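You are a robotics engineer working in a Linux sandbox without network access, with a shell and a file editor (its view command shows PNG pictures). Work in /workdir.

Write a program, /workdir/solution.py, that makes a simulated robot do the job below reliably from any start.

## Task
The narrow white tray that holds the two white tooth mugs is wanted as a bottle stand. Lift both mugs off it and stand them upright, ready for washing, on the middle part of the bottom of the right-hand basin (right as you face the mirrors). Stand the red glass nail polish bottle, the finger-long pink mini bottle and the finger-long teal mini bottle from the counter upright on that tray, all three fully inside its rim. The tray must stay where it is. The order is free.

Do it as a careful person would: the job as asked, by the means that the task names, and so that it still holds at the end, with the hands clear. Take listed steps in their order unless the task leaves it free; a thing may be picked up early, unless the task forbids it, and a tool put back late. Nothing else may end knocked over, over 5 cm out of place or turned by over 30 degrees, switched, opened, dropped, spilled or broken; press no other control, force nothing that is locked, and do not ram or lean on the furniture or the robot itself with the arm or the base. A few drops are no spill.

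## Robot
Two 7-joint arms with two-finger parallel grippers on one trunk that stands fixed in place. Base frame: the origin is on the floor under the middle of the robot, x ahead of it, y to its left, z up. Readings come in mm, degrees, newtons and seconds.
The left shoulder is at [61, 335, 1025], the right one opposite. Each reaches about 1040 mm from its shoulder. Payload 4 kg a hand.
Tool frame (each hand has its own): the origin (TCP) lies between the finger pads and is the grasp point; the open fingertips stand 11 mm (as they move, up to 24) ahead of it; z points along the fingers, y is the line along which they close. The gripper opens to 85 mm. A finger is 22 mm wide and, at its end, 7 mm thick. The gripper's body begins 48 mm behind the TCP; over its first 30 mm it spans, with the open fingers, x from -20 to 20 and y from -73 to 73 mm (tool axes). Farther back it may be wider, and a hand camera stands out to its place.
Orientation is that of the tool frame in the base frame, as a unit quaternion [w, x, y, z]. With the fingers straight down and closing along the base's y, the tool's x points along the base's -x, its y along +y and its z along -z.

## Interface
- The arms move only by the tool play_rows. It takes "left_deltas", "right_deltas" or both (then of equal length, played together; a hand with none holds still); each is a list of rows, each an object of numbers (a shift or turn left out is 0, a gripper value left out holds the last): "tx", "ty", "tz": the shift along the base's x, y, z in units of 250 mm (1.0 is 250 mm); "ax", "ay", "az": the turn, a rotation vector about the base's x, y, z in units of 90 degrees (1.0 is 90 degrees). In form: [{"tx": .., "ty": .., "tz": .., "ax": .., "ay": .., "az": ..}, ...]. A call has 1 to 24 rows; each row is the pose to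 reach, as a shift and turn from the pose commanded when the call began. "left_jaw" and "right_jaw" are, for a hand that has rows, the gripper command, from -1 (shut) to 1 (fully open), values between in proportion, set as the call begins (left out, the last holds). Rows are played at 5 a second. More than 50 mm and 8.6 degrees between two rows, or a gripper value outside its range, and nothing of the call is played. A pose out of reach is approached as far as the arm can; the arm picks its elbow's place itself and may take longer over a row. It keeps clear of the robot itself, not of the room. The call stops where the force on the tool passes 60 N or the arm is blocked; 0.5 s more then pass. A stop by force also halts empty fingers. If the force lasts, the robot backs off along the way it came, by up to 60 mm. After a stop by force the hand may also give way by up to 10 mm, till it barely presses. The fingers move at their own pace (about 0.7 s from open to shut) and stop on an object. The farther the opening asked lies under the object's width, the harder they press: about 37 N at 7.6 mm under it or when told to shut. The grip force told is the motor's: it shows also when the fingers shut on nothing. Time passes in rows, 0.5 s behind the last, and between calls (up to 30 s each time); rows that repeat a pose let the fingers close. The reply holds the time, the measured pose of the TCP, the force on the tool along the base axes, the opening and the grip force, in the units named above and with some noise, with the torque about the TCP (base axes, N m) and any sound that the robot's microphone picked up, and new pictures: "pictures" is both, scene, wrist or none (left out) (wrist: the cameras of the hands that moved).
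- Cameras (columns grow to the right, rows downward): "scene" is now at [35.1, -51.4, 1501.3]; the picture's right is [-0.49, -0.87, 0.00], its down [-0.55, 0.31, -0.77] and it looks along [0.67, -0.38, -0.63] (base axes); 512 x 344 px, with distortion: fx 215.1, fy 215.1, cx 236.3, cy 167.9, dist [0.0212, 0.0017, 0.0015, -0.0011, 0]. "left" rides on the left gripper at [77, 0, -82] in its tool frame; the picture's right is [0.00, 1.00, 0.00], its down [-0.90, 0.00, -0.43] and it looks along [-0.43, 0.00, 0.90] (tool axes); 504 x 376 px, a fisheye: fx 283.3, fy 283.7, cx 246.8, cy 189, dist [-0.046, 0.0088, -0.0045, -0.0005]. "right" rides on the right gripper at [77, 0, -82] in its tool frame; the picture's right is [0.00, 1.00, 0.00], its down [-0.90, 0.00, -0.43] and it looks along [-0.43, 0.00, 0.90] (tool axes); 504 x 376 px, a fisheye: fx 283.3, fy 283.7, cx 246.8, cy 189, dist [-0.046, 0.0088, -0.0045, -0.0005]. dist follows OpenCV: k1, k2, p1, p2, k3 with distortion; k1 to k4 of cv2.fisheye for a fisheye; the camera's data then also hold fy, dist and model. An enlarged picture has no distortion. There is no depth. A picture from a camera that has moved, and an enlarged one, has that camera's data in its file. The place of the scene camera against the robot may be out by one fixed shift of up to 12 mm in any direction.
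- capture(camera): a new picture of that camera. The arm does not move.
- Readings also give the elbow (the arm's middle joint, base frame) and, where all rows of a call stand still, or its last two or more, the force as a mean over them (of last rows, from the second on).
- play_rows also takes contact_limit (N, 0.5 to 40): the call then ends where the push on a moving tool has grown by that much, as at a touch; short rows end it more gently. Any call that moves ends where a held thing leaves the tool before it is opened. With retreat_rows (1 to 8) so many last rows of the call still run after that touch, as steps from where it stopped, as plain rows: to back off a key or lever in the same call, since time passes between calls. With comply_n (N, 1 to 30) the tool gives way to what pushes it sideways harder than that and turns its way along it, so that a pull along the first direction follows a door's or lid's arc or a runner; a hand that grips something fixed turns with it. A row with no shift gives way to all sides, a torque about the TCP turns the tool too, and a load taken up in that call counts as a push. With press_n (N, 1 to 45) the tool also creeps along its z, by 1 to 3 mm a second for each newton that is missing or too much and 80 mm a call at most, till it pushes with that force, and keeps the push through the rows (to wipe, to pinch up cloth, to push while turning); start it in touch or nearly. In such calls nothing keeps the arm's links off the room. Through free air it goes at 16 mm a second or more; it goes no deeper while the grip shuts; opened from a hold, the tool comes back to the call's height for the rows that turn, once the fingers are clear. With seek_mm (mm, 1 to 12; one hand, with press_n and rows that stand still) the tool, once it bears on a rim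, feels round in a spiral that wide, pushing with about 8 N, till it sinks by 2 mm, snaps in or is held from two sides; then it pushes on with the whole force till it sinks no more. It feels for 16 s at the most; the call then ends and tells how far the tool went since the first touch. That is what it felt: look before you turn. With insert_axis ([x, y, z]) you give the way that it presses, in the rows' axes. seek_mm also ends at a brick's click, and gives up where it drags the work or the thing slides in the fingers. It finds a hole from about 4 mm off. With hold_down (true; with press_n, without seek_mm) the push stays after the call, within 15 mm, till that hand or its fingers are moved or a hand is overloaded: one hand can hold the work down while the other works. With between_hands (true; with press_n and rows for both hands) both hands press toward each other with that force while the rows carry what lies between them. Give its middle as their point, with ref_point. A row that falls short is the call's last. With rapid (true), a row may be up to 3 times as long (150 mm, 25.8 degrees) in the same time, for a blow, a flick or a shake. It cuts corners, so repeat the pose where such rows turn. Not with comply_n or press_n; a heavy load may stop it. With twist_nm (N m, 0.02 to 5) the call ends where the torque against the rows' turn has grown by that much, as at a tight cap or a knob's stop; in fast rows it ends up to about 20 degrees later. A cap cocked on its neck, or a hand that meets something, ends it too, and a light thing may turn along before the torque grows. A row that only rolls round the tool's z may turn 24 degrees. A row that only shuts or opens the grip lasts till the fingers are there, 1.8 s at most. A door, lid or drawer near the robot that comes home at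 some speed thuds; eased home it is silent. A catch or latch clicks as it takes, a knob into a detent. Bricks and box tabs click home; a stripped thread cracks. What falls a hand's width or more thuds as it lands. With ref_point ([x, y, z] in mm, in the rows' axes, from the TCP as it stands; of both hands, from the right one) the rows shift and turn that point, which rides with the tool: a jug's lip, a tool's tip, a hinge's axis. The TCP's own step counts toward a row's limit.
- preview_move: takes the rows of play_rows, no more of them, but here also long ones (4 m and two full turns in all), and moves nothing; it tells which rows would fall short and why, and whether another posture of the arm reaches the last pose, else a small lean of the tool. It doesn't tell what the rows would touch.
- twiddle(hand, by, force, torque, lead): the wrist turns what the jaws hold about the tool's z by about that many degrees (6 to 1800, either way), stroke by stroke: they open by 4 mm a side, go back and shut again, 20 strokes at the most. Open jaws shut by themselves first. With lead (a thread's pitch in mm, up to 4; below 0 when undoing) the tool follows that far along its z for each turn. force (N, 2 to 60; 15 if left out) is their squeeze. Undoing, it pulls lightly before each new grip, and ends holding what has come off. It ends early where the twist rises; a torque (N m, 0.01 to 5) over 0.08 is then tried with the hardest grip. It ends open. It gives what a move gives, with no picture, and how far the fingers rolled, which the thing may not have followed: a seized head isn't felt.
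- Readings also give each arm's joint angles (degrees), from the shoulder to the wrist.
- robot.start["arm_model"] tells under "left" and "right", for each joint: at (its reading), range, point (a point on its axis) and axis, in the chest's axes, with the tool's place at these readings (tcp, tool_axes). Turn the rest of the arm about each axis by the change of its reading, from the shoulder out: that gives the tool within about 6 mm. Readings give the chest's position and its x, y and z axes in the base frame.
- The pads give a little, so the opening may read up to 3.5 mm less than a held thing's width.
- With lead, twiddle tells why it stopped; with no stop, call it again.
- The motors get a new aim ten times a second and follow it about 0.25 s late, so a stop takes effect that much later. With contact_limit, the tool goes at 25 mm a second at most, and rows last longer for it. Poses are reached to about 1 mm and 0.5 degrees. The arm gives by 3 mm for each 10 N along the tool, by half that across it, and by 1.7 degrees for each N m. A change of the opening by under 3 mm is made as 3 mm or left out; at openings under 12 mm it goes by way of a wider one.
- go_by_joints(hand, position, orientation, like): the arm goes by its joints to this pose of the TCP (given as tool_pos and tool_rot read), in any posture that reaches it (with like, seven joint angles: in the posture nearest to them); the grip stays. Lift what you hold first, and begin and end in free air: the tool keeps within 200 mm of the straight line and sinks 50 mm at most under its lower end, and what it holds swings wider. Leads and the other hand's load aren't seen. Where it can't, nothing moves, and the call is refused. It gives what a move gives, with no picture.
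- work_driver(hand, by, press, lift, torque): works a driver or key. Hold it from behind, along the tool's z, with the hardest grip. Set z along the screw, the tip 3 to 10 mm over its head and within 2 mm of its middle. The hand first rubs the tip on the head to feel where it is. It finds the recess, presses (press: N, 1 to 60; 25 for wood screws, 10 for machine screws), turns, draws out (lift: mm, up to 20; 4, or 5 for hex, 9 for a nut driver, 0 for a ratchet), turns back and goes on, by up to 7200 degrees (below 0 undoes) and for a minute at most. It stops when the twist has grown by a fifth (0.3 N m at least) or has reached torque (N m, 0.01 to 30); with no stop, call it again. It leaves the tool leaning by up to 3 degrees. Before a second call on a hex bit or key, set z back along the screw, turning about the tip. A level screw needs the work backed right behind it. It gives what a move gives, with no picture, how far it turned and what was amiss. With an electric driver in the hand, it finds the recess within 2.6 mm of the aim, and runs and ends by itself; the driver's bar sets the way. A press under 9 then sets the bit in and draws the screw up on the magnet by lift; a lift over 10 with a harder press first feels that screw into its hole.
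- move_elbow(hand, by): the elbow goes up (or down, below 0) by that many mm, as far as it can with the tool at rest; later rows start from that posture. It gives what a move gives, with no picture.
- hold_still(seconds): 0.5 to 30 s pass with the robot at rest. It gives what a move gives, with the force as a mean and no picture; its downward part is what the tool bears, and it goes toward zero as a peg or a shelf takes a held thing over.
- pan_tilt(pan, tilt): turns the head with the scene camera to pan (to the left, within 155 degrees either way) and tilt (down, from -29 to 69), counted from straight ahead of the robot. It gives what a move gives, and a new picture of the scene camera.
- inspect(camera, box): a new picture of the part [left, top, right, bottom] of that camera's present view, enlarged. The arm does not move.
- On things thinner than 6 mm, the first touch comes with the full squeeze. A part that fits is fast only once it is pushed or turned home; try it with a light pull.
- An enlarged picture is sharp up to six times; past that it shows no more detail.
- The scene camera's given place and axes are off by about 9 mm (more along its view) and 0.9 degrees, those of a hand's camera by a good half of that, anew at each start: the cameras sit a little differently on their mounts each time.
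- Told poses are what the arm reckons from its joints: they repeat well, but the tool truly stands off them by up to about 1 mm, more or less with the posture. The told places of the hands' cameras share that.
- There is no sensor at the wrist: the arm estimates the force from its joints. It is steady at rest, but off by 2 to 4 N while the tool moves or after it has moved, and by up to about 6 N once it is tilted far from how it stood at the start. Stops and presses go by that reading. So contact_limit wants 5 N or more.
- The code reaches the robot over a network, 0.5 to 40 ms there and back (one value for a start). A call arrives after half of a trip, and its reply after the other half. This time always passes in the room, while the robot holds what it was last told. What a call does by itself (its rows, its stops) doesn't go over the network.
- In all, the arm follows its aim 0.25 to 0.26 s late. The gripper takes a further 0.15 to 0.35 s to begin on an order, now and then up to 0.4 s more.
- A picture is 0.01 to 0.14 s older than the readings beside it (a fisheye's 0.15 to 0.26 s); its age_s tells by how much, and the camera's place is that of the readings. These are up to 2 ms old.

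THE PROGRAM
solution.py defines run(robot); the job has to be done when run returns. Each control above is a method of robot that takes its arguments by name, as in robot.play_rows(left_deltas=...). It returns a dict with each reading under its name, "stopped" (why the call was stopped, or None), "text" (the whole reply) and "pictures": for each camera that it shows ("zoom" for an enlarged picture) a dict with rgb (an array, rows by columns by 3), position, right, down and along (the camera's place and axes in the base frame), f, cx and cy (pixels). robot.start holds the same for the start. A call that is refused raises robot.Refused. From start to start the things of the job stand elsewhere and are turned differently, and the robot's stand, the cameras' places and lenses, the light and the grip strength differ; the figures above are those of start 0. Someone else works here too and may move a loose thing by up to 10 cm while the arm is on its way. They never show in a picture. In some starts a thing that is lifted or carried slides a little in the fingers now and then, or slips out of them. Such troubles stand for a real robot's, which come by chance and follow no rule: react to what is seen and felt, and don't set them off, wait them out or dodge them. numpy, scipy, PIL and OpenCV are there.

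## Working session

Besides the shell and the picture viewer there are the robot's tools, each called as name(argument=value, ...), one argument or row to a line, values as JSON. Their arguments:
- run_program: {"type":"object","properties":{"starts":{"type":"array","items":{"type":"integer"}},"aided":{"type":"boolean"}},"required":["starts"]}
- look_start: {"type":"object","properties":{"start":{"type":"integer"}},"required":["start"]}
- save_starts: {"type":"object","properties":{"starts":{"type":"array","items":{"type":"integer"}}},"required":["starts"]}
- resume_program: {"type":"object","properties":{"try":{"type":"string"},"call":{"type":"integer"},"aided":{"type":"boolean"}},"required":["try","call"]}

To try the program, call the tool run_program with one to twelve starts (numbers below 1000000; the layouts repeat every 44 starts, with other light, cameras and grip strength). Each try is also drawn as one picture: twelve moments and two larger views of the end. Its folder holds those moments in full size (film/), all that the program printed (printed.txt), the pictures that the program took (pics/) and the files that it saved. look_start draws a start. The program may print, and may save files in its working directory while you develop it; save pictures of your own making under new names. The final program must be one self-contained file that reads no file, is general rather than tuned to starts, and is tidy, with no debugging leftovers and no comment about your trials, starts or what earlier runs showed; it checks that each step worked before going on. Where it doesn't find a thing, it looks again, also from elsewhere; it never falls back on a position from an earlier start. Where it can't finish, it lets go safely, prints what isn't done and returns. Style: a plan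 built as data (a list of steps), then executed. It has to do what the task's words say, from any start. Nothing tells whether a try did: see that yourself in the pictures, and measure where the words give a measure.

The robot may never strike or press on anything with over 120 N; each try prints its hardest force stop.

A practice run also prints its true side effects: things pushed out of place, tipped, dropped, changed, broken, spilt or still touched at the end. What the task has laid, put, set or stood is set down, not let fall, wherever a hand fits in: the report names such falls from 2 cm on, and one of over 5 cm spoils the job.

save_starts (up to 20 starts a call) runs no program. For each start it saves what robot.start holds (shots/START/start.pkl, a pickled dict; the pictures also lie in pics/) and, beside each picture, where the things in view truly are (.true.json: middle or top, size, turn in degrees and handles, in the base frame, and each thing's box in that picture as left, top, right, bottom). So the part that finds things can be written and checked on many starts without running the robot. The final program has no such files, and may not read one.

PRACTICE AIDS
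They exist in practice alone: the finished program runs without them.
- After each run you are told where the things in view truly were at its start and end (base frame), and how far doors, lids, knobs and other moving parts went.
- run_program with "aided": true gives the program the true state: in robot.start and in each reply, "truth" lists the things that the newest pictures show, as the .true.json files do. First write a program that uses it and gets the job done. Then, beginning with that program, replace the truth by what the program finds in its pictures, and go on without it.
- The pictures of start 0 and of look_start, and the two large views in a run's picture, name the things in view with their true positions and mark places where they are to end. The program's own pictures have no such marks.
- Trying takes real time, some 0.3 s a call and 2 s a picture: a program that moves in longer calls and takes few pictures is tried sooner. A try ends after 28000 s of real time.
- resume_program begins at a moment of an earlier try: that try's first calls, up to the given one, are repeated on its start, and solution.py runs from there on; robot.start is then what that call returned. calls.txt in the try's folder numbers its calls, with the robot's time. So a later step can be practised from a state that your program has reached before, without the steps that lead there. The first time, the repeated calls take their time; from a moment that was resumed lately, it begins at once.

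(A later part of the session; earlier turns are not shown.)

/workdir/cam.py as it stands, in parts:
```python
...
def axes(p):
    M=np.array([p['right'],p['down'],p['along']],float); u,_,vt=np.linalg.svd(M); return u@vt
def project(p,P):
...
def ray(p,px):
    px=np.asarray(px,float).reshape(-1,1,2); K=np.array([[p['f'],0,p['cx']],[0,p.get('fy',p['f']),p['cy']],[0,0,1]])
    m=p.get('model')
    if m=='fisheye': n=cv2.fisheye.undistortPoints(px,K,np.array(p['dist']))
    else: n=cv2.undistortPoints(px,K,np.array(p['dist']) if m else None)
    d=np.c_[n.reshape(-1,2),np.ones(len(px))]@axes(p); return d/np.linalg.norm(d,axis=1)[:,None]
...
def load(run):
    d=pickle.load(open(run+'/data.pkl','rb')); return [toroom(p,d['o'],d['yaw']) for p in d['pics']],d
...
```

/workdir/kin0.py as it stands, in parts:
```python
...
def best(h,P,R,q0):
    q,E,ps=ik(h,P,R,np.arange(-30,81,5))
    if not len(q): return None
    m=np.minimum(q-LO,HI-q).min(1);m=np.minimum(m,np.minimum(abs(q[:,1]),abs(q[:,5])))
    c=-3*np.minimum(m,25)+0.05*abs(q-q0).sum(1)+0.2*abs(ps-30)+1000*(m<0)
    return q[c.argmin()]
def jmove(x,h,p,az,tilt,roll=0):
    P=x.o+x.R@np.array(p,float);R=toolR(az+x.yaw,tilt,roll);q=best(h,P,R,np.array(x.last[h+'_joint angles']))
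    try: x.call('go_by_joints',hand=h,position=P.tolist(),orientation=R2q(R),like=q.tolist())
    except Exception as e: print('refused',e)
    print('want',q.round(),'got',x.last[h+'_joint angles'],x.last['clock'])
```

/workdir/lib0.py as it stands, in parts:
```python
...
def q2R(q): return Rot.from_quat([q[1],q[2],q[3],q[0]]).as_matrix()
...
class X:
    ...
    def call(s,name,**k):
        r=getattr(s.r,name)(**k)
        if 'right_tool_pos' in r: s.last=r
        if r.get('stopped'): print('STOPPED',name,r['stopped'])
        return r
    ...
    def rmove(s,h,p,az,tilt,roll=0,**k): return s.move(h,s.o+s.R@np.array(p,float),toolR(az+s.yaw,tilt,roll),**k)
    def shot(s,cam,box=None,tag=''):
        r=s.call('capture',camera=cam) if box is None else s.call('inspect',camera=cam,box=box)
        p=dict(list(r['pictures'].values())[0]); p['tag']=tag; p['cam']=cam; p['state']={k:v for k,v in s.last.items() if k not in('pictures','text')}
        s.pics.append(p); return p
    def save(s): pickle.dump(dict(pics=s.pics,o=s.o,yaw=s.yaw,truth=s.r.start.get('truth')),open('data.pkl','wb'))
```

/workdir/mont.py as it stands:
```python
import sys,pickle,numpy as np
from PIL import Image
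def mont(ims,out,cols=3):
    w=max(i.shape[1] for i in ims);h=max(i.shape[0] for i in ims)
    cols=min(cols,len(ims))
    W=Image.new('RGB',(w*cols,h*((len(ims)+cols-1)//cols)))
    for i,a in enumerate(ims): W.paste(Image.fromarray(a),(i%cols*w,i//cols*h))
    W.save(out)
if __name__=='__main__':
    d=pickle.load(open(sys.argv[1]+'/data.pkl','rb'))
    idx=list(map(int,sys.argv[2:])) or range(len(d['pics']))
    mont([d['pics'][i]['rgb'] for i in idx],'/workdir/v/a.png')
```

```bash
cd /workdir; R=$(ls -d runs/*start14); cut -c1-200 $R/printed.txt | grep -v '^left\|^chest' | head -60; python3 mont.py $R 0 3 6 7 8 9 12 15 21 22 23 24
```

```text
want [-19.  45. -61.  60.  38.  93. 149.] got [-17.0, 45.7, -58.3, 58.6, 37.6, 92.5, 150.3] 6.5
want [ -44.   30.  -17.   71.   -1.   63. -150.] got [-44.0, 30.1, -17.8, 70.4, -1.0, 63.3, -149.8] 43.5
want [-60.  34. -51.  85.  43.  48. 148.] got [-59.2, 35.3, -50.4, 83.5, 43.4, 47.3, 148.3] 59.2
want [-44.  40. -44.  69.  54.  66. 115.] got [-42.1, 40.3, -40.8, 67.9, 52.2, 65.1, 116.1] 61.6
want [-24.  55. -17.  27.  38.  92. 109.] got [-24.0, 55.2, -18.0, 26.2, 38.9, 92.0, 108.7] 64.2
want [-35.  53. -32.  16.  31. 104. 162.] got [-34.7, 53.0, -30.5, 16.2, 29.5, 103.1, 161.9] 67.6
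want [-44.  41. -40.  46.  35.  81. -29.] got [-42.3, 41.3, -35.2, 45.6, 32.0, 80.1, -27.4] 77.8
want [-73.  34. -52.  90.   9.  33.  28.] got [-72.4, 35.5, -52.0, 88.6, 10.2, 32.9, 28.1] 81.3
want [-43.  36. -51.  91.  79.  64. -96.] got [-40.2, 35.6, -46.4, 89.2, 77.0, 61.2, -94.7] 88.3
want [-55.  32. -52.  76.  40.  57.  60.] got [-53.7, 32.7, -50.3, 75.1, 39.6, 56.4, 59.9] 96.8
want [ -55.   32.  -52.   76.   40.   57. -120.] got [-51.7, 31.6, -46.3, 74.8, 36.3, 55.7, -118.2] 106.5
want [-79.  28. -68. 123. -68. -23. -97.] got [-76.5, 29.0, -64.7, 121.6, -66.1, -22.1, -98.0] 112.3
want [ -25.   26.  -76.   86. -130.  -69.  -56.] got [-21.7, 26.9, -72.1, 84.8, -129.8, -68.2, -55.5] 116.3
want [-33.  42. -83. 105. -86. -25. -59.] got [-30.9, 40.7, -78.0, 103.5, -86.3, -21.1, -59.4] 119.3
want [-29.  39. -47.  81. -50.  47. -84.] got [-27.9, 39.6, -44.5, 80.2, -51.4, 48.1, -82.9] 123.5
refused it found no way there; nothing moved
want [  17.   38.  -50.  101.  -63.  -63. -117.] got [-27.9, 39.6, -44.5, 80.2, -51.4, 48.1, -82.9] 123.5
refused it found no way there; nothing moved
want [  20.   44.  -45.  106.  -51.  -70. -130.] got [-27.9, 39.6, -44.5, 80.2, -51.4, 48.1, -82.9] 123.5
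want [ -5.  28. -45.  67.  19.  92. 145.] got [-4.5, 29.2, -44.8, 65.9, 20.1, 92.2, 144.4] 135.7
want [ -11.   41.  -43.   64.   27.   84. -116.] got [-9.4, 41.2, -38.5, 63.1, 24.4, 83.0, -114.5] 150.6
STOPPED play_rows stopped in row 7 (right hand): the force on the tool changed by as much as was asked; the commanded pose now lies on the row's line, as far along as the tool got
short by 9.2 [-1.1, 48.2, -34.7, 79.7, 28.9, 61.2, -128.5]
touch -30 0 [-2.960e+01  1.000e-01  8.492e+02] [-1.3, 0.2, 0.8]
STOPPED play_rows stopped in row 7 (right hand): the force on the tool changed by as much as was asked; the commanded pose now lies on the row's line, as far along as the tool got
short by 9.3 [-6.7, 49.4, -34.1, 76.6, 29.0, 62.6, -121.3]
touch 0 -60 [-1.000e-01 -5.950e+01  8.493e+02] [-1.5, 1.1, 2.3]
STOPPED play_rows stopped in row 7 (right hand): the force on the tool changed by as much as was asked; the commanded pose now lies on the row's line, as far along as the tool got
short by 9.3 [-11.2, 49.0, -34.4, 77.8, 29.0, 62.3, -117.5]
touch 0 -100 [-3.000e-01 -1.002e+02  8.493e+02] [-0.1, 2.1, 2.2]
STOPPED play_rows stopped in row 7 (right hand): the force on the tool changed by as much as was asked; the commanded pose now lies on the row's line, as far along as the tool got
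short by 9.6 [-16.4, 48.2, -33.6, 78.9, 28.0, 61.2, -111.8]
touch 0 -150 [   0.  -149.6  849.6] [1.1, 2.1, 1.3]
STOPPED play_rows stopped in row 4 (right hand): the force on the tool changed by as much as was asked; the commanded pose now lies on the row's line, as far along as the tool got
short by 41.1 [-21.3, 45.9, -33.9, 76.7, 26.3, 65.2, -105.4]
touch 0 -200 [-3.000e-01 -1.987e+02  8.811e+02] [-1.0, 2.0, 3.3]
STOPPED play_rows stopped in row 4 (right hand): the force on the tool changed by as much as was asked; the commanded pose now lies on the row's line, as far along as the tool got
short by 38.1 [-12.6, 40.9, -33.6, 87.3, 24.5, 59.5, -117.2]
touch -50 -100 [-49.5 -99.3 878.1] [1.0, 0.9, 1.2]
STOPPED play_rows stopped in row 7 (right hand): the force on the tool changed by as much as was asked; the commanded pose now lies on the row's line, as far along as the tool got
short by 9.2 [-7.3, 53.6, -29.8, 65.1, 25.8, 67.3, -111.5]
touch 50 -100 [ 49.7 -99.9 849.2] [-2.3, 1.3, 3.9]
STOPPED play_rows stopped in row 6 (right hand): the force on the tool changed by as much as was asked; the commanded pose now lies on the row's line, as far along as the tool got
short by 20.7 [-5.8, 55.9, -29.2, 57.2, 25.4, 72.0, -109.8]
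touch 75 -100 [  74.9 -100.1  860.7] [-1.8, 0.2, 2.4]
STOPPED play_rows stopped in row 2 (right hand): the force on the tool changed by as much as was asked; the commanded pose now lies on the row's line, as far along as the tool got
short by 61.7 [-12.5, 36.5, -32.6, 89.7, 21.7, 60.4, -115.8]
touch -70 -100 [ -68.8 -100.3  901.7] [0.7, 1.8, 1.3]
STOPPED play_rows stopped in row 7 (right hand): the force on the tool changed by as much as was asked; the commanded pose now lies on the row's line, as far along as the tool got
short by 9.2 [11.0, 53.3, -28.1, 65.1, 23.9, 67.2, -128.5]
touch 0 80 [-2.000e-01  8.020e+01  8.492e+02] [1.3, 0.1, 1.7]
STOPPED play_rows stopped in row 7 (right hand): the force on the tool changed by as much as was asked; the commanded pose now lies on the row's line, as far along as the tool got
short by 10.0 [19.5, 57.1, -26.0, 55.6, 22.8, 71.8, -131.6]
touch 0 150 [-2.000e-01  1.503e+02  8.500e+02] [-0.6, 0.0, 1.8]
clock: 202.9
right_tool_pos: [611.8, -14.7, 850.0]
right_tool_rot: [0.001, 0.708, -0.706, 0.0]
right_ft_force: [-0.6, 0.0, 1.8]
right_torque: [-0.06, 0.03, 0.12]
right_gripper_width: 0.0
```

View /workdir/v/a.png

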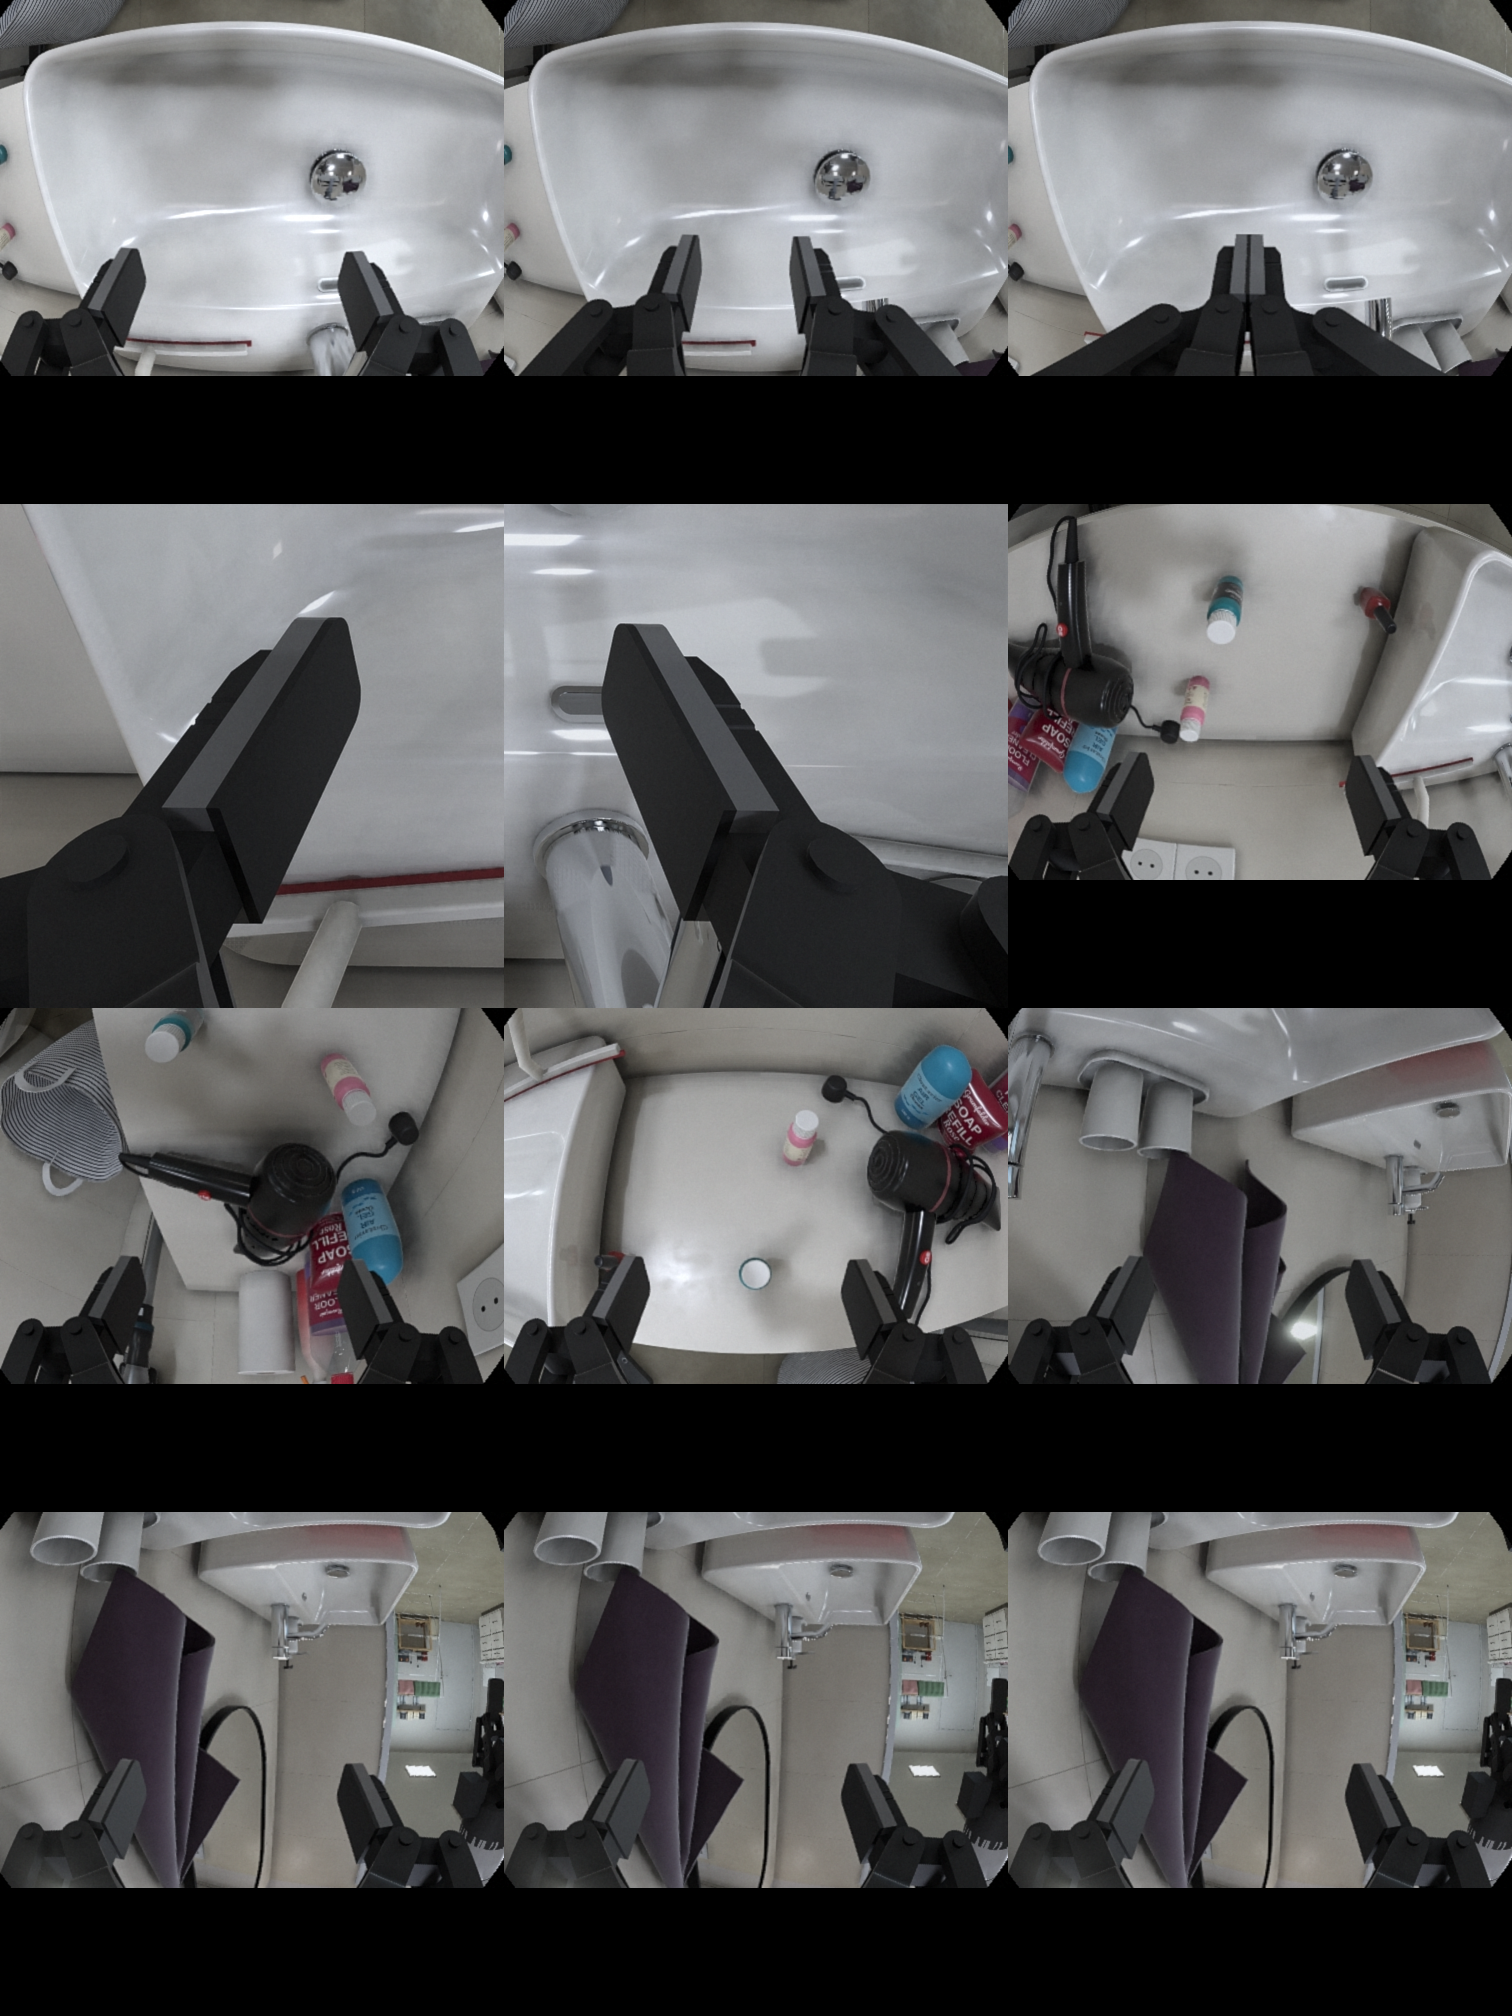

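```bash
cd /workdir; ls; ls runs; cat > ba.py <<'E'
import sys
from cam import *
from scipy.optimize import least_squares
np.set_printoptions(precision=2,suppress=True)
def corr(p,c):
    q=dict(p);A=axes(p);q['position']=p['position']+A.T@c[:3];B=Rot.from_rotvec(np.radians(c[3:])).as_matrix().T@A
    q['right'],q['down'],q['along']=B;return q
def handeye(P):
    sift=cv2.SIFT_create(contrastThreshold=0.015);F=[]
    for p in P:
        g=cv2.resize(cv2.cvtColor(p['rgb'],cv2.COLOR_RGB2GRAY),None,fx=2,fy=2,interpolation=cv2.INTER_CUBIC)
        m=np.full(g.shape,255,np.uint8);m[480:,:310]=0;m[480:,660:]=0
        k,d=sift.detectAndCompute(g,m);F.append((np.array([a.pt for a in k])/2-0.25-0.125,d))
    M=[]
    for i in range(len(P)):
        for j in range(i):
            if np.linalg.norm(P[i]['position']-P[j]['position'])<15: continue
            for a,b in cv2.BFMatcher().knnMatch(F[i][1],F[j][1],k=2):
                if a.distance<0.75*b.distance: M.append((i,j,a.queryIdx,a.trainIdx))
    M=np.array(M)
    D=[ray(p,f[0])@axes(p).T for p,f in zip(P,F)]
    di=np.array([D[i][a] for i,j,a,b in M]);dj=np.array([D[j][b] for i,j,a,b in M])
    def res(c):
        Q=[corr(p,c) for p in P];A=np.array([axes(q) for q in Q]);O=np.array([q['position'] for q in Q])
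        a=np.einsum('ni,nij->nj',di,A[M[:,0]]);b=np.einsum('ni,nij->nj',dj,A[M[:,1]]);t=O[M[:,0]]-O[M[:,1]]
        return 283*np.sum(np.cross(t,a)*b,1)/np.sqrt((np.cross(t,a)**2).sum(1)+(np.cross(t,b)**2).sum(1))
    c=np.zeros(6)
    for s in (4,2,1,0.4): r=least_squares(res,c,loss='cauchy',f_scale=s);c=r.x
    e=res(c);print(len(M),(abs(e)<1).sum(),np.median(abs(e)),c,'sd',np.sqrt(np.diag(np.linalg.inv(r.jac.T@r.jac)))*0.4)
    return c
if __name__=='__main__':
    P,d=load('runs/008_start14')
    c=handeye([p for p in P if p['tag'] in('ba',)])
    c=handeye([p for p in P if p['tag'] in('ba','towel','fing85')][:-2])
    np.save('c14.npy',c)
    for p in P[:9]:
        s=p['state'];R=q2R(s['right_tool_rot']);print(p['tag'],s['right_gripper_width'],R.T@(p['position']+d['o']-s['right_tool_pos']),(axes(p)@R).ravel(),p['f'],p['cx'],p['cy'],p['rgb'].shape)
E
python3 ba.py
```

```text
cam.py
e1.py
e2.py
e3.py
kin0.py
kin_check.py
lib0.py
mont.py
pics
runs
shots
solution.py
start0
tab.py
truth.py
v
002_start1
005_start0
006_start13
007_start37
008_start14
3713 1701 1.4596339023974103 [ 1.61 -3.31  5.57 -0.21  0.2  -1.01] sd [0.13 0.13 0.24 0.02 0.02 0.02]
5055 1741 8.937308802275131 [ 1.54 -3.42  5.02 -0.22  0.2  -0.96] sd [0.08 0.18 0.21 0.02 0.01 0.02]
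fing85 85.2 [ 75.9    0.34 -82.  ] [ 0.    1.    0.   -0.9   0.   -0.43 -0.43  0.    0.9 ] 283.3 246.8 189.0 (376, 504, 3)
fing70 70.3 [ 75.7   -0.26 -82.1 ] [ 0.    1.    0.   -0.9   0.   -0.43 -0.43  0.    0.9 ] 283.3 246.8 189.0 (376, 504, 3)
fing55 55.2 [ 76.34  -0.21 -81.66] [ 0.    1.    0.   -0.9   0.   -0.43 -0.43  0.    0.9 ] 283.3 246.8 189.0 (376, 504, 3)
fing40 40.4 [ 75.8   -0.06 -81.8 ] [ 0.    1.   -0.   -0.9   0.   -0.43 -0.43  0.    0.9 ] 283.3 246.8 189.0 (376, 504, 3)
fing25 25.2 [ 76.3   -0.36 -81.7 ] [ 0.    1.    0.   -0.9   0.   -0.43 -0.43  0.    0.9 ] 283.3 246.8 189.0 (376, 504, 3)
fing12 12.4 [ 76.    -0.16 -81.7 ] [ 0.    1.    0.   -0.9   0.   -0.43 -0.43  0.    0.9 ] 283.3 246.8 189.0 (376, 504, 3)
fing0 0.0 [ 76.14  -0.41 -81.76] [ 0.    1.   -0.   -0.9   0.   -0.43 -0.43  0.    0.9 ] 283.3 246.8 189.0 (376, 504, 3)
fz 84.8 [ 76.1  -0.1 -81.7] [ 0.    1.    0.   -0.9   0.   -0.43 -0.43 -0.    0.9 ] 648.5 612.4 -33.8 (504, 504, 3)
fz 84.8 [ 76.1  -0.1 -81.7] [ 0.    1.    0.   -0.9   0.   -0.43 -0.43 -0.    0.9 ] 626.0 -119.9 -28.7 (504, 504, 3)
```

```bash
cd /workdir; cat > fing.py <<'E'
from ba import *
from scipy.ndimage import map_coordinates
P,d=load('runs/008_start14');c=np.load('c14.npy');c=np.array([1.6,-3.35,5.3,-0.215,0.2,-0.99])
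def intool(p):
    s=p['state'];R=q2R(s['right_tool_rot']);q=dict(p);q['position']=np.array([76.1,0,-81.8])
    for k in('right','down','along'):q[k]=R.T@p[k]
    return q
def edges(w,tip,hx,t):
    out=[]
    for s in(-1,1):
        for a,b in [([hx,s*(w/2+2),tip],[hx,s*(w/2+t-1),tip]),([7,s*w/2,tip],[-7,s*w/2,tip]),([-hx,s*w/2,tip-4],[-hx,s*w/2,tip-34]),([hx,s*(w/2+t),tip-1],[hx,s*(w/2+t),tip-6])]:
            out.append(np.linspace(a,b,12))
    return out
def meas(p,E,rng):
    g=p['rgb'].astype(float).mean(2);res=[]
    for e in E:
        a=project(p,e);t=np.gradient(a,axis=0);n=t[:,::-1]*[1,-1];n/=np.linalg.norm(n,axis=1)[:,None]
        if a.min()<0 or a[:,0].max()>g.shape[1]: res.append(None);continue
        k=np.arange(-rng,rng+.01,.25);s=a[:,None]+k[None,:,None]*n[:,None]
        v=map_coordinates(g,[s[...,1],s[...,0]],order=1);dv=abs(v[:,4:]-v[:,:-4]);res.append((a+k[2:-2][dv.argmax(1)][:,None]*n,n))
    return res
for ids in ([7,8],[0],[1],[2],[3],[4],[5]):
    Q=[corr(intool(P[i]),c) for i in ids];w=Q[0]['state']['right_gripper_width']
    x=np.array([w,{85:11,70:17,55:20,40:23,25:24,12:24}[round(w)],11,7.]+[0,0])
    def E(x): return [e+[x[4],x[5],0] for e in edges(*x[:4])]
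    for rng in (8,4,2):
        M=[meas(q,E(x),rng*(2 if len(ids)>1 else .7)) for q in Q]
        f=lambda x:np.concatenate([((project(q,e)-m[0])*m[1]).sum(1) for q,mm in zip(Q,M) for e,m in zip(E(x),mm) if m is not None]+[[(x[2]-11)*3]])
        x=least_squares(f,x,loss='cauchy',f_scale=.5).x
    print(w,x,np.median(abs(f(x))))
E
python3 fing.py
cat > e4.py <<'E'
def run(robot):
    x=X(robot); h='right'
    x.rmove('left',[-330,620,1150],0,10)
    jmove(x,h,[0,-100,1030],0,0); x.call('hold_still',seconds=0.5); x.shot(h,tag='fing85')
    x.shot(h,[60,215,200,345],'fz'); x.shot(h,[300,215,440,345],'fz')
    T={t['name']:x.R.T@(np.array(t['centre'])-x.o) for t in robot.start['truth'] if 'centre' in t}
    def zoom(c,r):
        p=x.pics[-1];P=x.o+x.R@c;v=np.array([p['right'],p['down'],p['along']])@(P-p['position'])
        th=np.arctan2(np.hypot(*v[:2]),v[2]);px=v[:2]/np.hypot(*v[:2])*th*283+[247,189];s=r*283/np.linalg.norm(v)
        x.shot(h,[float(a) for a in np.clip([px[0]-s,px[1]-s,px[0]+s,px[1]+s],0,[504,376,504,376])],'z')
    for p,az,t in [([-20,-450,1050],0,20),([0,-480,1020],-30,30),([30,-500,1030],-60,30),([60,-520,1040],-90,25),([20,-400,1040],40,25),([20,-520,1100],-45,10)]:
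        jmove(x,h,p,az,t); x.shot(h,tag='ba')
    for n in ('nail polish','mini body lotion bottle','mini shampoo bottle'):
        jmove(x,h,T[n]+[-20,-10,110],20,40); x.shot(h,tag='ba'); zoom(T[n],60)
    for off,az,t in [([-60,0,120],0,30),([-100,0,60],0,45)]:
        jmove(x,h,T['mug tray']+off,az,t); x.shot(h,tag='mug'); zoom(T['mug tray']+[0,0,30],95)
    jmove(x,h,[-100,-60,1000],0,0)
    for roll in (0,90):
        jmove(x,h,[-150,-60,1000],-roll,0)
        jmove(x,'left',[-150,250,1120],-90,75,180); x.shot('left',tag='grip')
    x.rmove(h,[-150,-60,1000],-90,0,jaw=40);x.call('hold_still',seconds=1.0); x.shot('left',tag='grip')
    x.save()
E
cat lib0.py kin0.py e4.py > solution.py
```

```text
84.8 [ 94.79  21.55  11.     9.09 -11.69   0.19] 0.25175667041472277
85.2 [ 96.84  23.24  11.     9.39 -13.18   0.04] 0.2896950526313391
70.3 [61.1   4.58 11.    3.89 10.42  0.31] 0.3386660193929393
55.2 [ 63.24  34.25  11.     8.91 -13.93  -0.08] 0.30511932373251466
40.4 [44.29 32.5  11.    7.96 -9.96  0.02] 0.2583149516315137
25.2 [ 29.67  41.69  11.     8.56 -15.76  -0.18] 0.2583284652389631
12.4 [ 14.58  41.61  11.     8.   -15.11  -0.2 ] 0.29899728070986753
```

run_program(
  starts=[2],
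  aided=true,
)

```text
start 2: the program crashed; ended at 20 s after 12 calls; force stops 0; side effects: none; picture: runs/009_start2/film.png
truly, at the start (base frame, mm): tooth mug middle [895.0, -7.0, 967.0], turned -41.0 degrees; far basin top [662.0, -165.0, 827.0], turned 180.0 degrees; tooth mug middle [851.0, -57.0, 967.0], turned -41.0 degrees; nail polish middle [589.0, -491.0, 848.0], turned 87.0 degrees; mug tray middle [871.0, -33.0, 931.0], turned -41.0 degrees; mini body lotion bottle middle [600.0, -611.0, 859.0], turned 98.0 degrees; mug tray top [871.0, -33.0, 929.0], turned -41.0 degrees; mini shampoo bottle middle [782.0, -577.0, 859.0], turned 131.0 degrees; near basin pop-up plug middle [700.0, 525.0, 843.0], slid to -9.0 (shut -9.0, open 3.0)
truly, at the end (base frame, mm): tooth mug middle [895.0, -7.0, 967.0], turned -41.0 degrees; far basin top [662.0, -165.0, 827.0], turned 180.0 degrees; tooth mug middle [851.0, -57.0, 967.0], turned -41.0 degrees; nail polish middle [589.0, -491.0, 848.0], turned 87.0 degrees; mug tray middle [871.0, -33.0, 931.0], turned -41.0 degrees; mini body lotion bottle middle [600.0, -611.0, 859.0], turned 98.0 degrees; mug tray top [871.0, -33.0, 929.0], turned -41.0 degrees; mini shampoo bottle middle [782.0, -577.0, 859.0], turned 131.0 degrees; hair dryer button middle [675.0, -834.0, 868.0], slid to -0.0 (shut 0.0, open 2.0); hair dryer middle [676.0, -892.0, 850.0], turned 170.0 degrees; hair dryer cord middle [751.0, -899.0, 849.0]; hair dryer plug middle [910.0, -761.0, 817.0], turned -30.0 degrees; air freshener middle [898.0, -888.0, 888.0], turned -145.0 degrees; squeegee middle [903.0, -372.0, 1016.0], turned -172.0 degrees; soap refill pouch middle [873.0, -969.0, 860.0]
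truly, parts that move: near basin pop-up plug slides from -9 (shut) to 3 (open) mm: -9 at the start, -9 to -9 on the way, -9 at the end; far tap lever turns from 0 (shut) to 25 (open) degrees: -0 at the start, -0 to -0 on the way, -0 at the end; far basin pop-up plug slides from -9 (shut) to 3 (open) mm: -9 at the start, -9 to -9 on the way, -9 at the end; hair dryer button slides from 0 (shut) to 2 (open) mm: -0 at the start, -0 to -0 on the way, -0 at the end
STOPPED go_by_joints stopped (right hand): the arm was blocked (hand on something outside); the commanded pose is now the measured one
want [  -7.   47.  -37.   44. -154.  -95.  -19.] got [-9.8, 48.6, -51.6, 58.3, -136.7, -69.5, -41.4] 10.6
want [ -55.   43.  -55.   60. -149.  -72.   10.] got [-54.0, 45.0, -56.3, 58.4, -147.2, -72.5, 9.1] 15.0
want [ -52.   38.  -46.   75. -138.  -51.  -31.] got [-50.1, 39.3, -44.4, 73.5, -138.0, -50.9, -29.9] 17.8
want [ -36.   46.  -40.   56. -127.  -70.  -61.] got [-35.4, 46.4, -38.2, 55.1, -127.5, -69.8, -60.8] 20.1
refused 'NoneType' object has no attribute 'tolist'
Traceback (most recent call last):
  File "solution.py", line 86, in run
    jmove(x,h,p,az,t); x.shot(h,tag='ba')
    ~~~~~^^^^^^^^^^^^
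  File "solution.py", line 74, in jmove
    print('want',q.round(),'got',x.last[h+'_joint angles'],x.last['clock'])
                 ^^^^^^^
AttributeError: 'NoneType' object has no attribute 'round'
```

```bash
cd /workdir; sed -i 's/+\[\[(x\[2\]-11)\*3\]\]/+[[(x[0]-w)*100]]/' fing.py; sed -i 's/loss=.cauchy.,f_scale=.5/loss="soft_l1",f_scale=.5/' fing.py; python3 fing.py
python3 - <<'E'
s=open('kin0.py').read()
s=s.replace("    try: x.call(","    if q is None: print('out of reach',p,az,tilt); return\n    try: x.call(")
s=s.replace("c=-3*np.minimum(m,25)+0.05*","c=-1*np.minimum(m,15)+0.3*")
open('kin0.py','w').write(s)
s=open('e4.py').read()
s=s.replace("jmove(x,h,[0,-100,1030],0,0); x.call","jmove(x,h,[-150,-100,1130],0,10); x.rmove(h,[-60,-100,1060],0,10); x.call")
s=s.replace(",([60,-520,1040],-90,25)",",([0,-520,1040],-80,25)").replace(",([20,-520,1100],-45,10)","")
s=s.replace("jmove(x,h,p,az,t); x.shot(h,tag='ba')","x.rmove(h,p,az,t); x.shot(h,tag='ba')").replace("jmove(x,h,T[n]+","x.rmove(h,T[n]+").replace("[-20,-10,110]","[-30,-10,130]")
s=s.replace("    for off,az,t in","    x.rmove(h,[-100,-300,1100],0,30); x.rmove(h,[-100,100,1100],0,30)\n    for off,az,t in").replace("jmove(x,h,T['mug tray']+off","x.rmove(h,T['mug tray']+off")
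s=s.replace("jmove(x,h,[-100,-60,1000],0,0)","x.rmove(h,[-100,100,1100],0,30); x.rmove(h,[-150,-60,1100],0,0)").replace("jmove(x,h,[-150,-60,1000],-roll,0)","x.rmove(h,[-150,-60,1050],-roll,0)").replace("[-150,250,1120],-90,75,180","[-150,230,1130],-90,65,180").replace("[-150,-60,1000],-90","[-150,-60,1050],-90")
open('e4.py','w').write(s)
E
cat lib0.py kin0.py e4.py > solution.py
```

```text
84.8 [84.8  11.39  9.66  8.41 -2.55  0.32] 0.48010179677800474
85.2 [85.2  11.37  9.66  8.28 -2.33  0.24] 0.26978639619409595
70.3 [70.3  16.67 12.54  4.76  0.45  0.11] 0.2915603046571327
55.2 [55.2  20.19  9.65  7.73 -2.35  0.14] 0.30507885104633603
40.4 [40.4  23.04  9.97  7.22 -2.22  0.16] 0.11490107612007178
25.2 [25.2  23.96  9.32  7.23 -1.74  0.09] 0.3022571913035443
12.4 [12.4  23.95  9.1   6.76 -1.04  0.07] 0.30991285752661724
```

run_program(
  starts=[2],
  aided=true,
)

```text
start 2: the program ran to its end; ended at 51 s after 45 calls; force stops 0; side effects: none; picture: runs/010_start2/film.png
truly, at the start (base frame, mm): tooth mug middle [895.0, -7.0, 967.0], turned -41.0 degrees; far basin top [662.0, -165.0, 827.0], turned 180.0 degrees; tooth mug middle [851.0, -57.0, 967.0], turned -41.0 degrees; nail polish middle [589.0, -491.0, 848.0], turned 87.0 degrees; mug tray middle [871.0, -33.0, 931.0], turned -41.0 degrees; mini body lotion bottle middle [600.0, -611.0, 859.0], turned 98.0 degrees; mug tray top [871.0, -33.0, 929.0], turned -41.0 degrees; mini shampoo bottle middle [782.0, -577.0, 859.0], turned 131.0 degrees; near basin pop-up plug middle [700.0, 525.0, 843.0], slid to -9.0 (shut -9.0, open 3.0)
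truly, at the end (base frame, mm): tooth mug middle [895.0, -7.0, 967.0], turned -41.0 degrees; far basin top [662.0, -165.0, 827.0], turned 180.0 degrees; tooth mug middle [851.0, -57.0, 967.0], turned -41.0 degrees; nail polish middle [589.0, -491.0, 848.0], turned 87.0 degrees; mug tray middle [871.0, -33.0, 931.0], turned -41.0 degrees; mini body lotion bottle middle [600.0, -611.0, 859.0], turned 98.0 degrees; mug tray top [871.0, -33.0, 929.0], turned -41.0 degrees; mini shampoo bottle middle [782.0, -577.0, 859.0], turned 131.0 degrees; far basin pop-up plug middle [700.0, -165.0, 843.0], slid to -9.0 (shut -9.0, open 3.0); far tap lever middle [851.0, -170.0, 1051.0], turned to -0.0 degrees (shut 0.0, open 25.0); cleaning rag middle [652.0, 180.0, 825.0], its own corners [[740.0, 201.0, 816.0], [582.0, 198.0, 816.0], [584.0, 147.0, 816.0], [734.0, 161.0, 816.0]], 53% lying open; hand towel middle [910.0, 108.0, 1220.0], its own corners [[940.0, 149.0, 982.0], [890.0, 2.0, 997.0], [947.0, 194.0, 1235.0], [811.0, 142.0, 1239.0]], 9% lying open; squeegee middle [903.0, -372.0, 1016.0], turned -172.0 degrees
truly, parts that move: near basin pop-up plug slides from -9 (shut) to 3 (open) mm: -9 at the start, -9 to -9 on the way, -9 at the end; far basin pop-up plug slides from -9 (shut) to 3 (open) mm: -9 at the start, -9 to -9 on the way, -9 at the end; far tap lever turns from 0 (shut) to 25 (open) degrees: -0 at the start, -0 to -0 on the way, -0 at the end; hair dryer button slides from 0 (shut) to 2 (open) mm: -0 at the start, -0 to -0 on the way, -0 at the end
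want [-125.  -22. -111.   78.  -23.   84. -168.] got [-127.2, -24.9, -105.6, 76.3, -26.9, 86.8, -162.3] 3.8
short by 50.4 [-175.2, -57.4, -82.6, 64.6, -79.6, 100.6, -117.9]
short by 7.3 [-175.5, -70.4, -69.8, 59.3, -84.5, 87.0, -175.7]
short by 34.8 [-175.5, -70.4, -69.9, 59.6, -84.6, 86.9, -175.3]
short by 60.9 [-175.2, -57.9, -89.6, 67.3, -79.6, 81.0, -134.9]
short by 89.5 [-175.3, -57.1, -86.9, 102.8, -92.9, 103.8, -65.2]
short by 188.4 [-175.3, -58.6, -86.0, 101.3, -94.6, 104.9, -66.9]
short by 87.1 [-129.3, -68.2, -66.2, 50.6, -89.7, 91.9, -175.4]
want [  5.  25.  11.  93. -70.  84. 118.] got [3.1, 24.4, 7.4, 93.6, -68.8, 83.0, 117.7] 45.6
short by 3.5 [-130.8, -62.1, -64.7, 78.6, -64.6, 117.4, -175.4]
want [  5.  25.  11.  93. -70.  84. 118.] got [3.1, 24.4, 7.4, 93.6, -68.8, 83.0, 117.7] 48.0
short by 3.3 [-130.9, -62.0, -64.7, 78.5, -64.6, 117.5, -175.8]
```

```bash
cd /workdir; python3 -c "
import pickle,glob
r=sorted(glob.glob('runs/*start2'))[-1];print(r)
print([(i,p['tag']) for i,p in enumerate(pickle.load(open(r+'/data.pkl','rb'))['pics'])])"; python3 mont.py $(ls -d runs/*start2|tail -1) 9 11 13 15 17 18 19 20
```

```text
runs/010_start2
[(0, 'fing85'), (1, 'fz'), (2, 'fz'), (3, 'ba'), (4, 'ba'), (5, 'ba'), (6, 'ba'), (7, 'ba'), (8, 'ba'), (9, 'z'), (10, 'ba'), (11, 'z'), (12, 'ba'), (13, 'z'), (14, 'mug'), (15, 'z'), (16, 'mug'), (17, 'z'), (18, 'grip'), (19, 'grip'), (20, 'grip')]
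```

View /workdir/v/a.png

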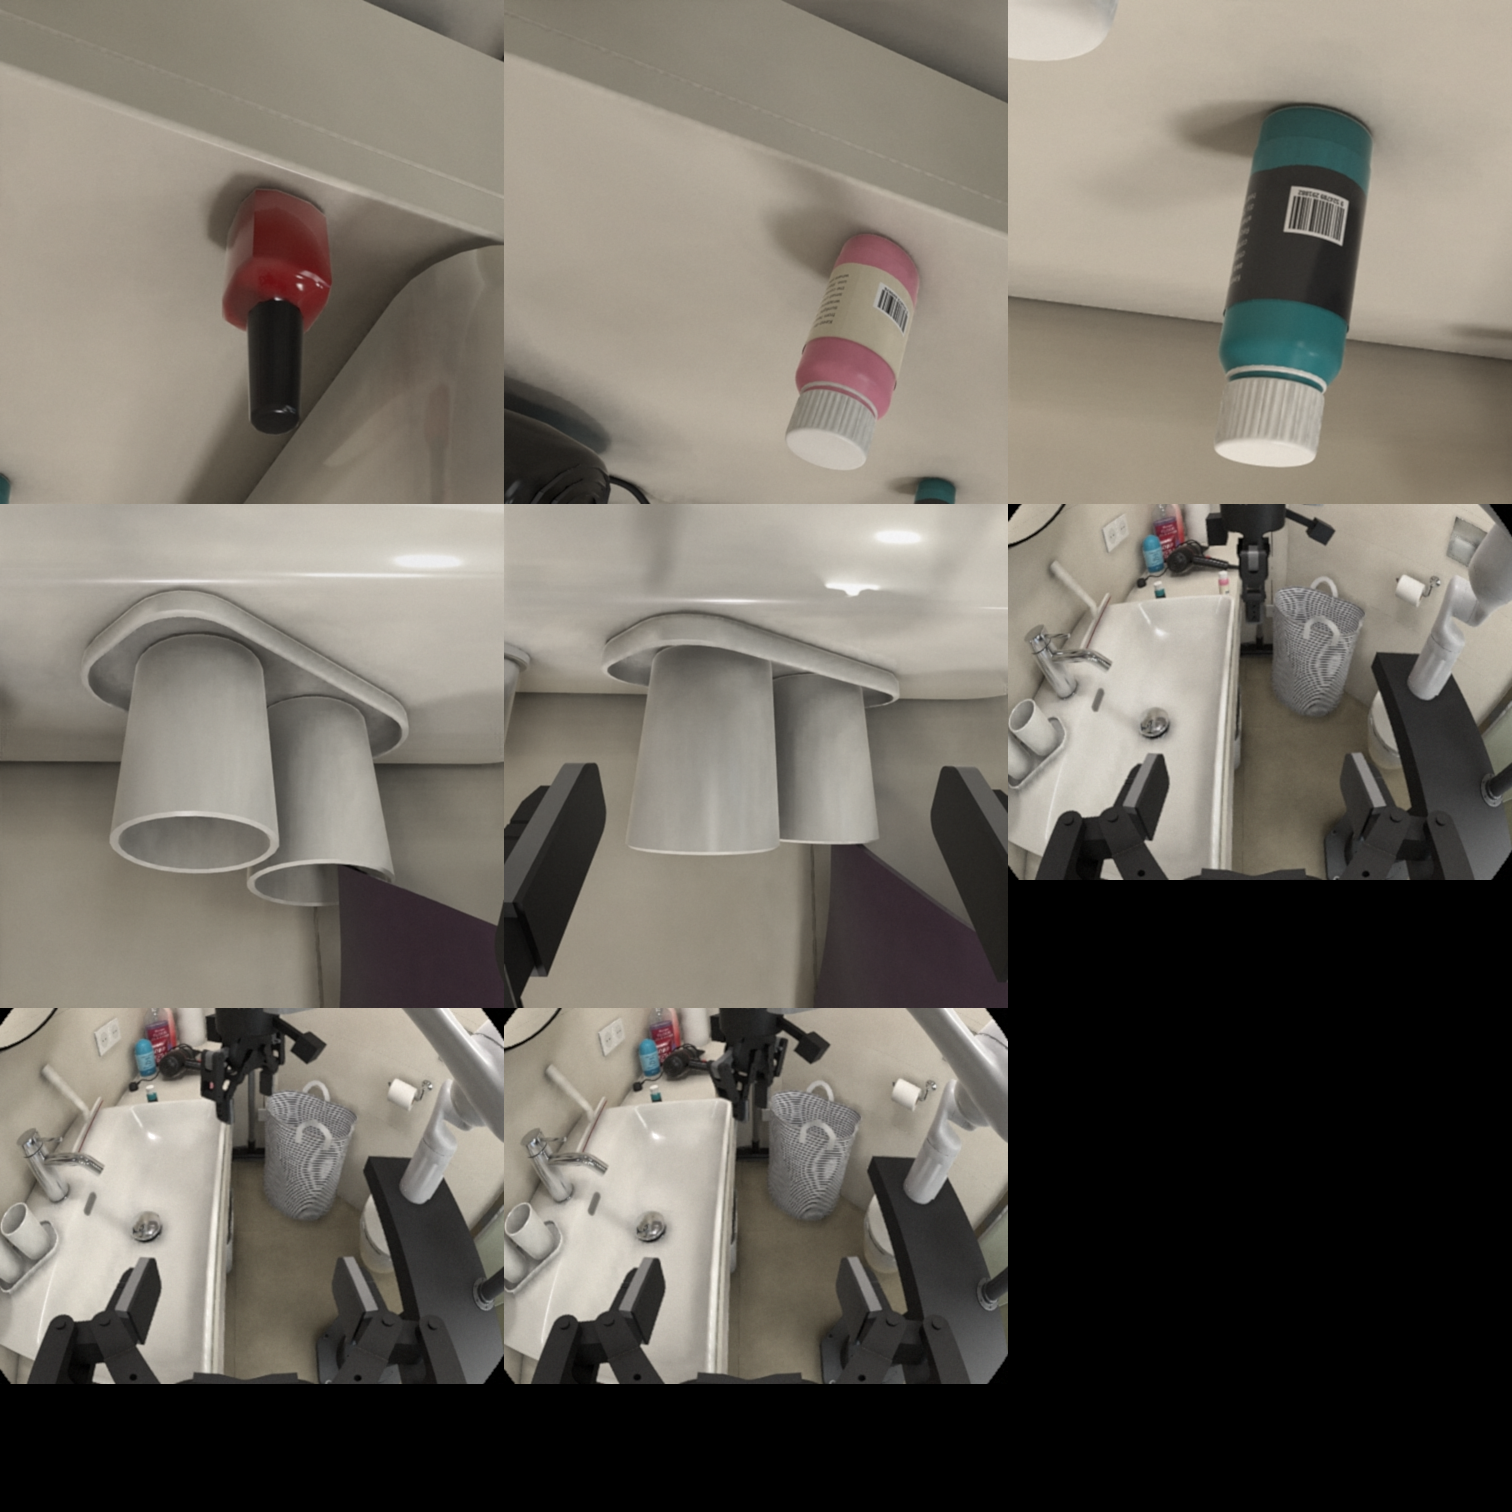

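```bash
cd /workdir; cat > meas.py <<'E'
from ba import *
from mont import mont
def intool(p):
    s=p['state'];R=q2R(s[p['cam']+'_tool_rot']);q=dict(p);q['position']=np.array([76.1,0,-81.8])
    for k in('right','down','along'):q[k]=R.T@p[k]
    return q
def plane(p,o,a,b,ra,rb,s,grid=10):
    B,A=np.meshgrid(np.arange(rb[1],rb[0],-s),np.arange(ra[0],ra[1],s),indexing='ij')
    px=project(p,np.asarray(o)+A[...,None]*np.asarray(a)+B[...,None]*np.asarray(b)).astype(np.float32)
    im=cv2.remap(p['rgb'],px[...,0],px[...,1],cv2.INTER_CUBIC)
    for i in range(-400,400,grid):
        for j in range(-400,1800,grid):
            cv2.circle(im,(int(round((i-ra[0])/s)),int(round((rb[1]-j)/s))),2 if i%(5*grid)==0 and j%(5*grid)==0 else 1,(0,255,0) if i and j else (255,255,0),-1)
    return im
if __name__=='__main__':
    P,d=load('runs/008_start14');c14=np.array([1.6,-3.35,5.3,-0.215,0.2,-0.99])
    Q,d=load('runs/010_start2');c2=handeye([p for p in Q if p['tag'] in('ba','mug','fing85')]);np.save('c2.npy',c2)
    ims=[]
    for p,c,s in((P[7],c14,-1),(P[8],c14,1),(Q[1],c2,-1),(Q[2],c2,1)):
        q=corr(intool(p),c);q['rgb']=(255*(q['rgb']/255)**.5).astype(np.uint8);ims.append(plane(q,[0,s*42.5,0],[1,0,0],[0,0,1],(-20,20),(-35,20),.125,5))
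    T={t['name']:np.array(t['centre'])-d['o'] for t in d['truth'] if 'centre' in t}
    for i,n in((9,'nail polish'),(11,'mini body lotion bottle'),(13,'mini shampoo bottle')):
        q=corr(Q[i],c2);o=T[n]*[1,1,0]+[0,0,813];a=np.cross(o-q['position'],[0,0,1]);a/=np.linalg.norm(a)
        ims.append(plane(q,o,a,[0,0,1],(-40,40),(-10,100),.25))
    q=corr(Q[17],c2);o=np.array([871-662-33.5*.656,-33+165-33.5*.755,925]);a=np.cross(o-q['position'],[0,0,1]);a/=np.linalg.norm(a)
    ims.append(plane(q,o,a,[0,0,1],(-40,40),(-10,100),.25))
    mont(ims,'v/a.png',4)
E
python3 meas.py
```

```text
1974 557 3.2758138159303645 [ 2.01 -0.74 -5.24  0.15 -0.78 -0.3 ] sd [0.51 1.27 0.55 0.1  0.09 0.07]
```

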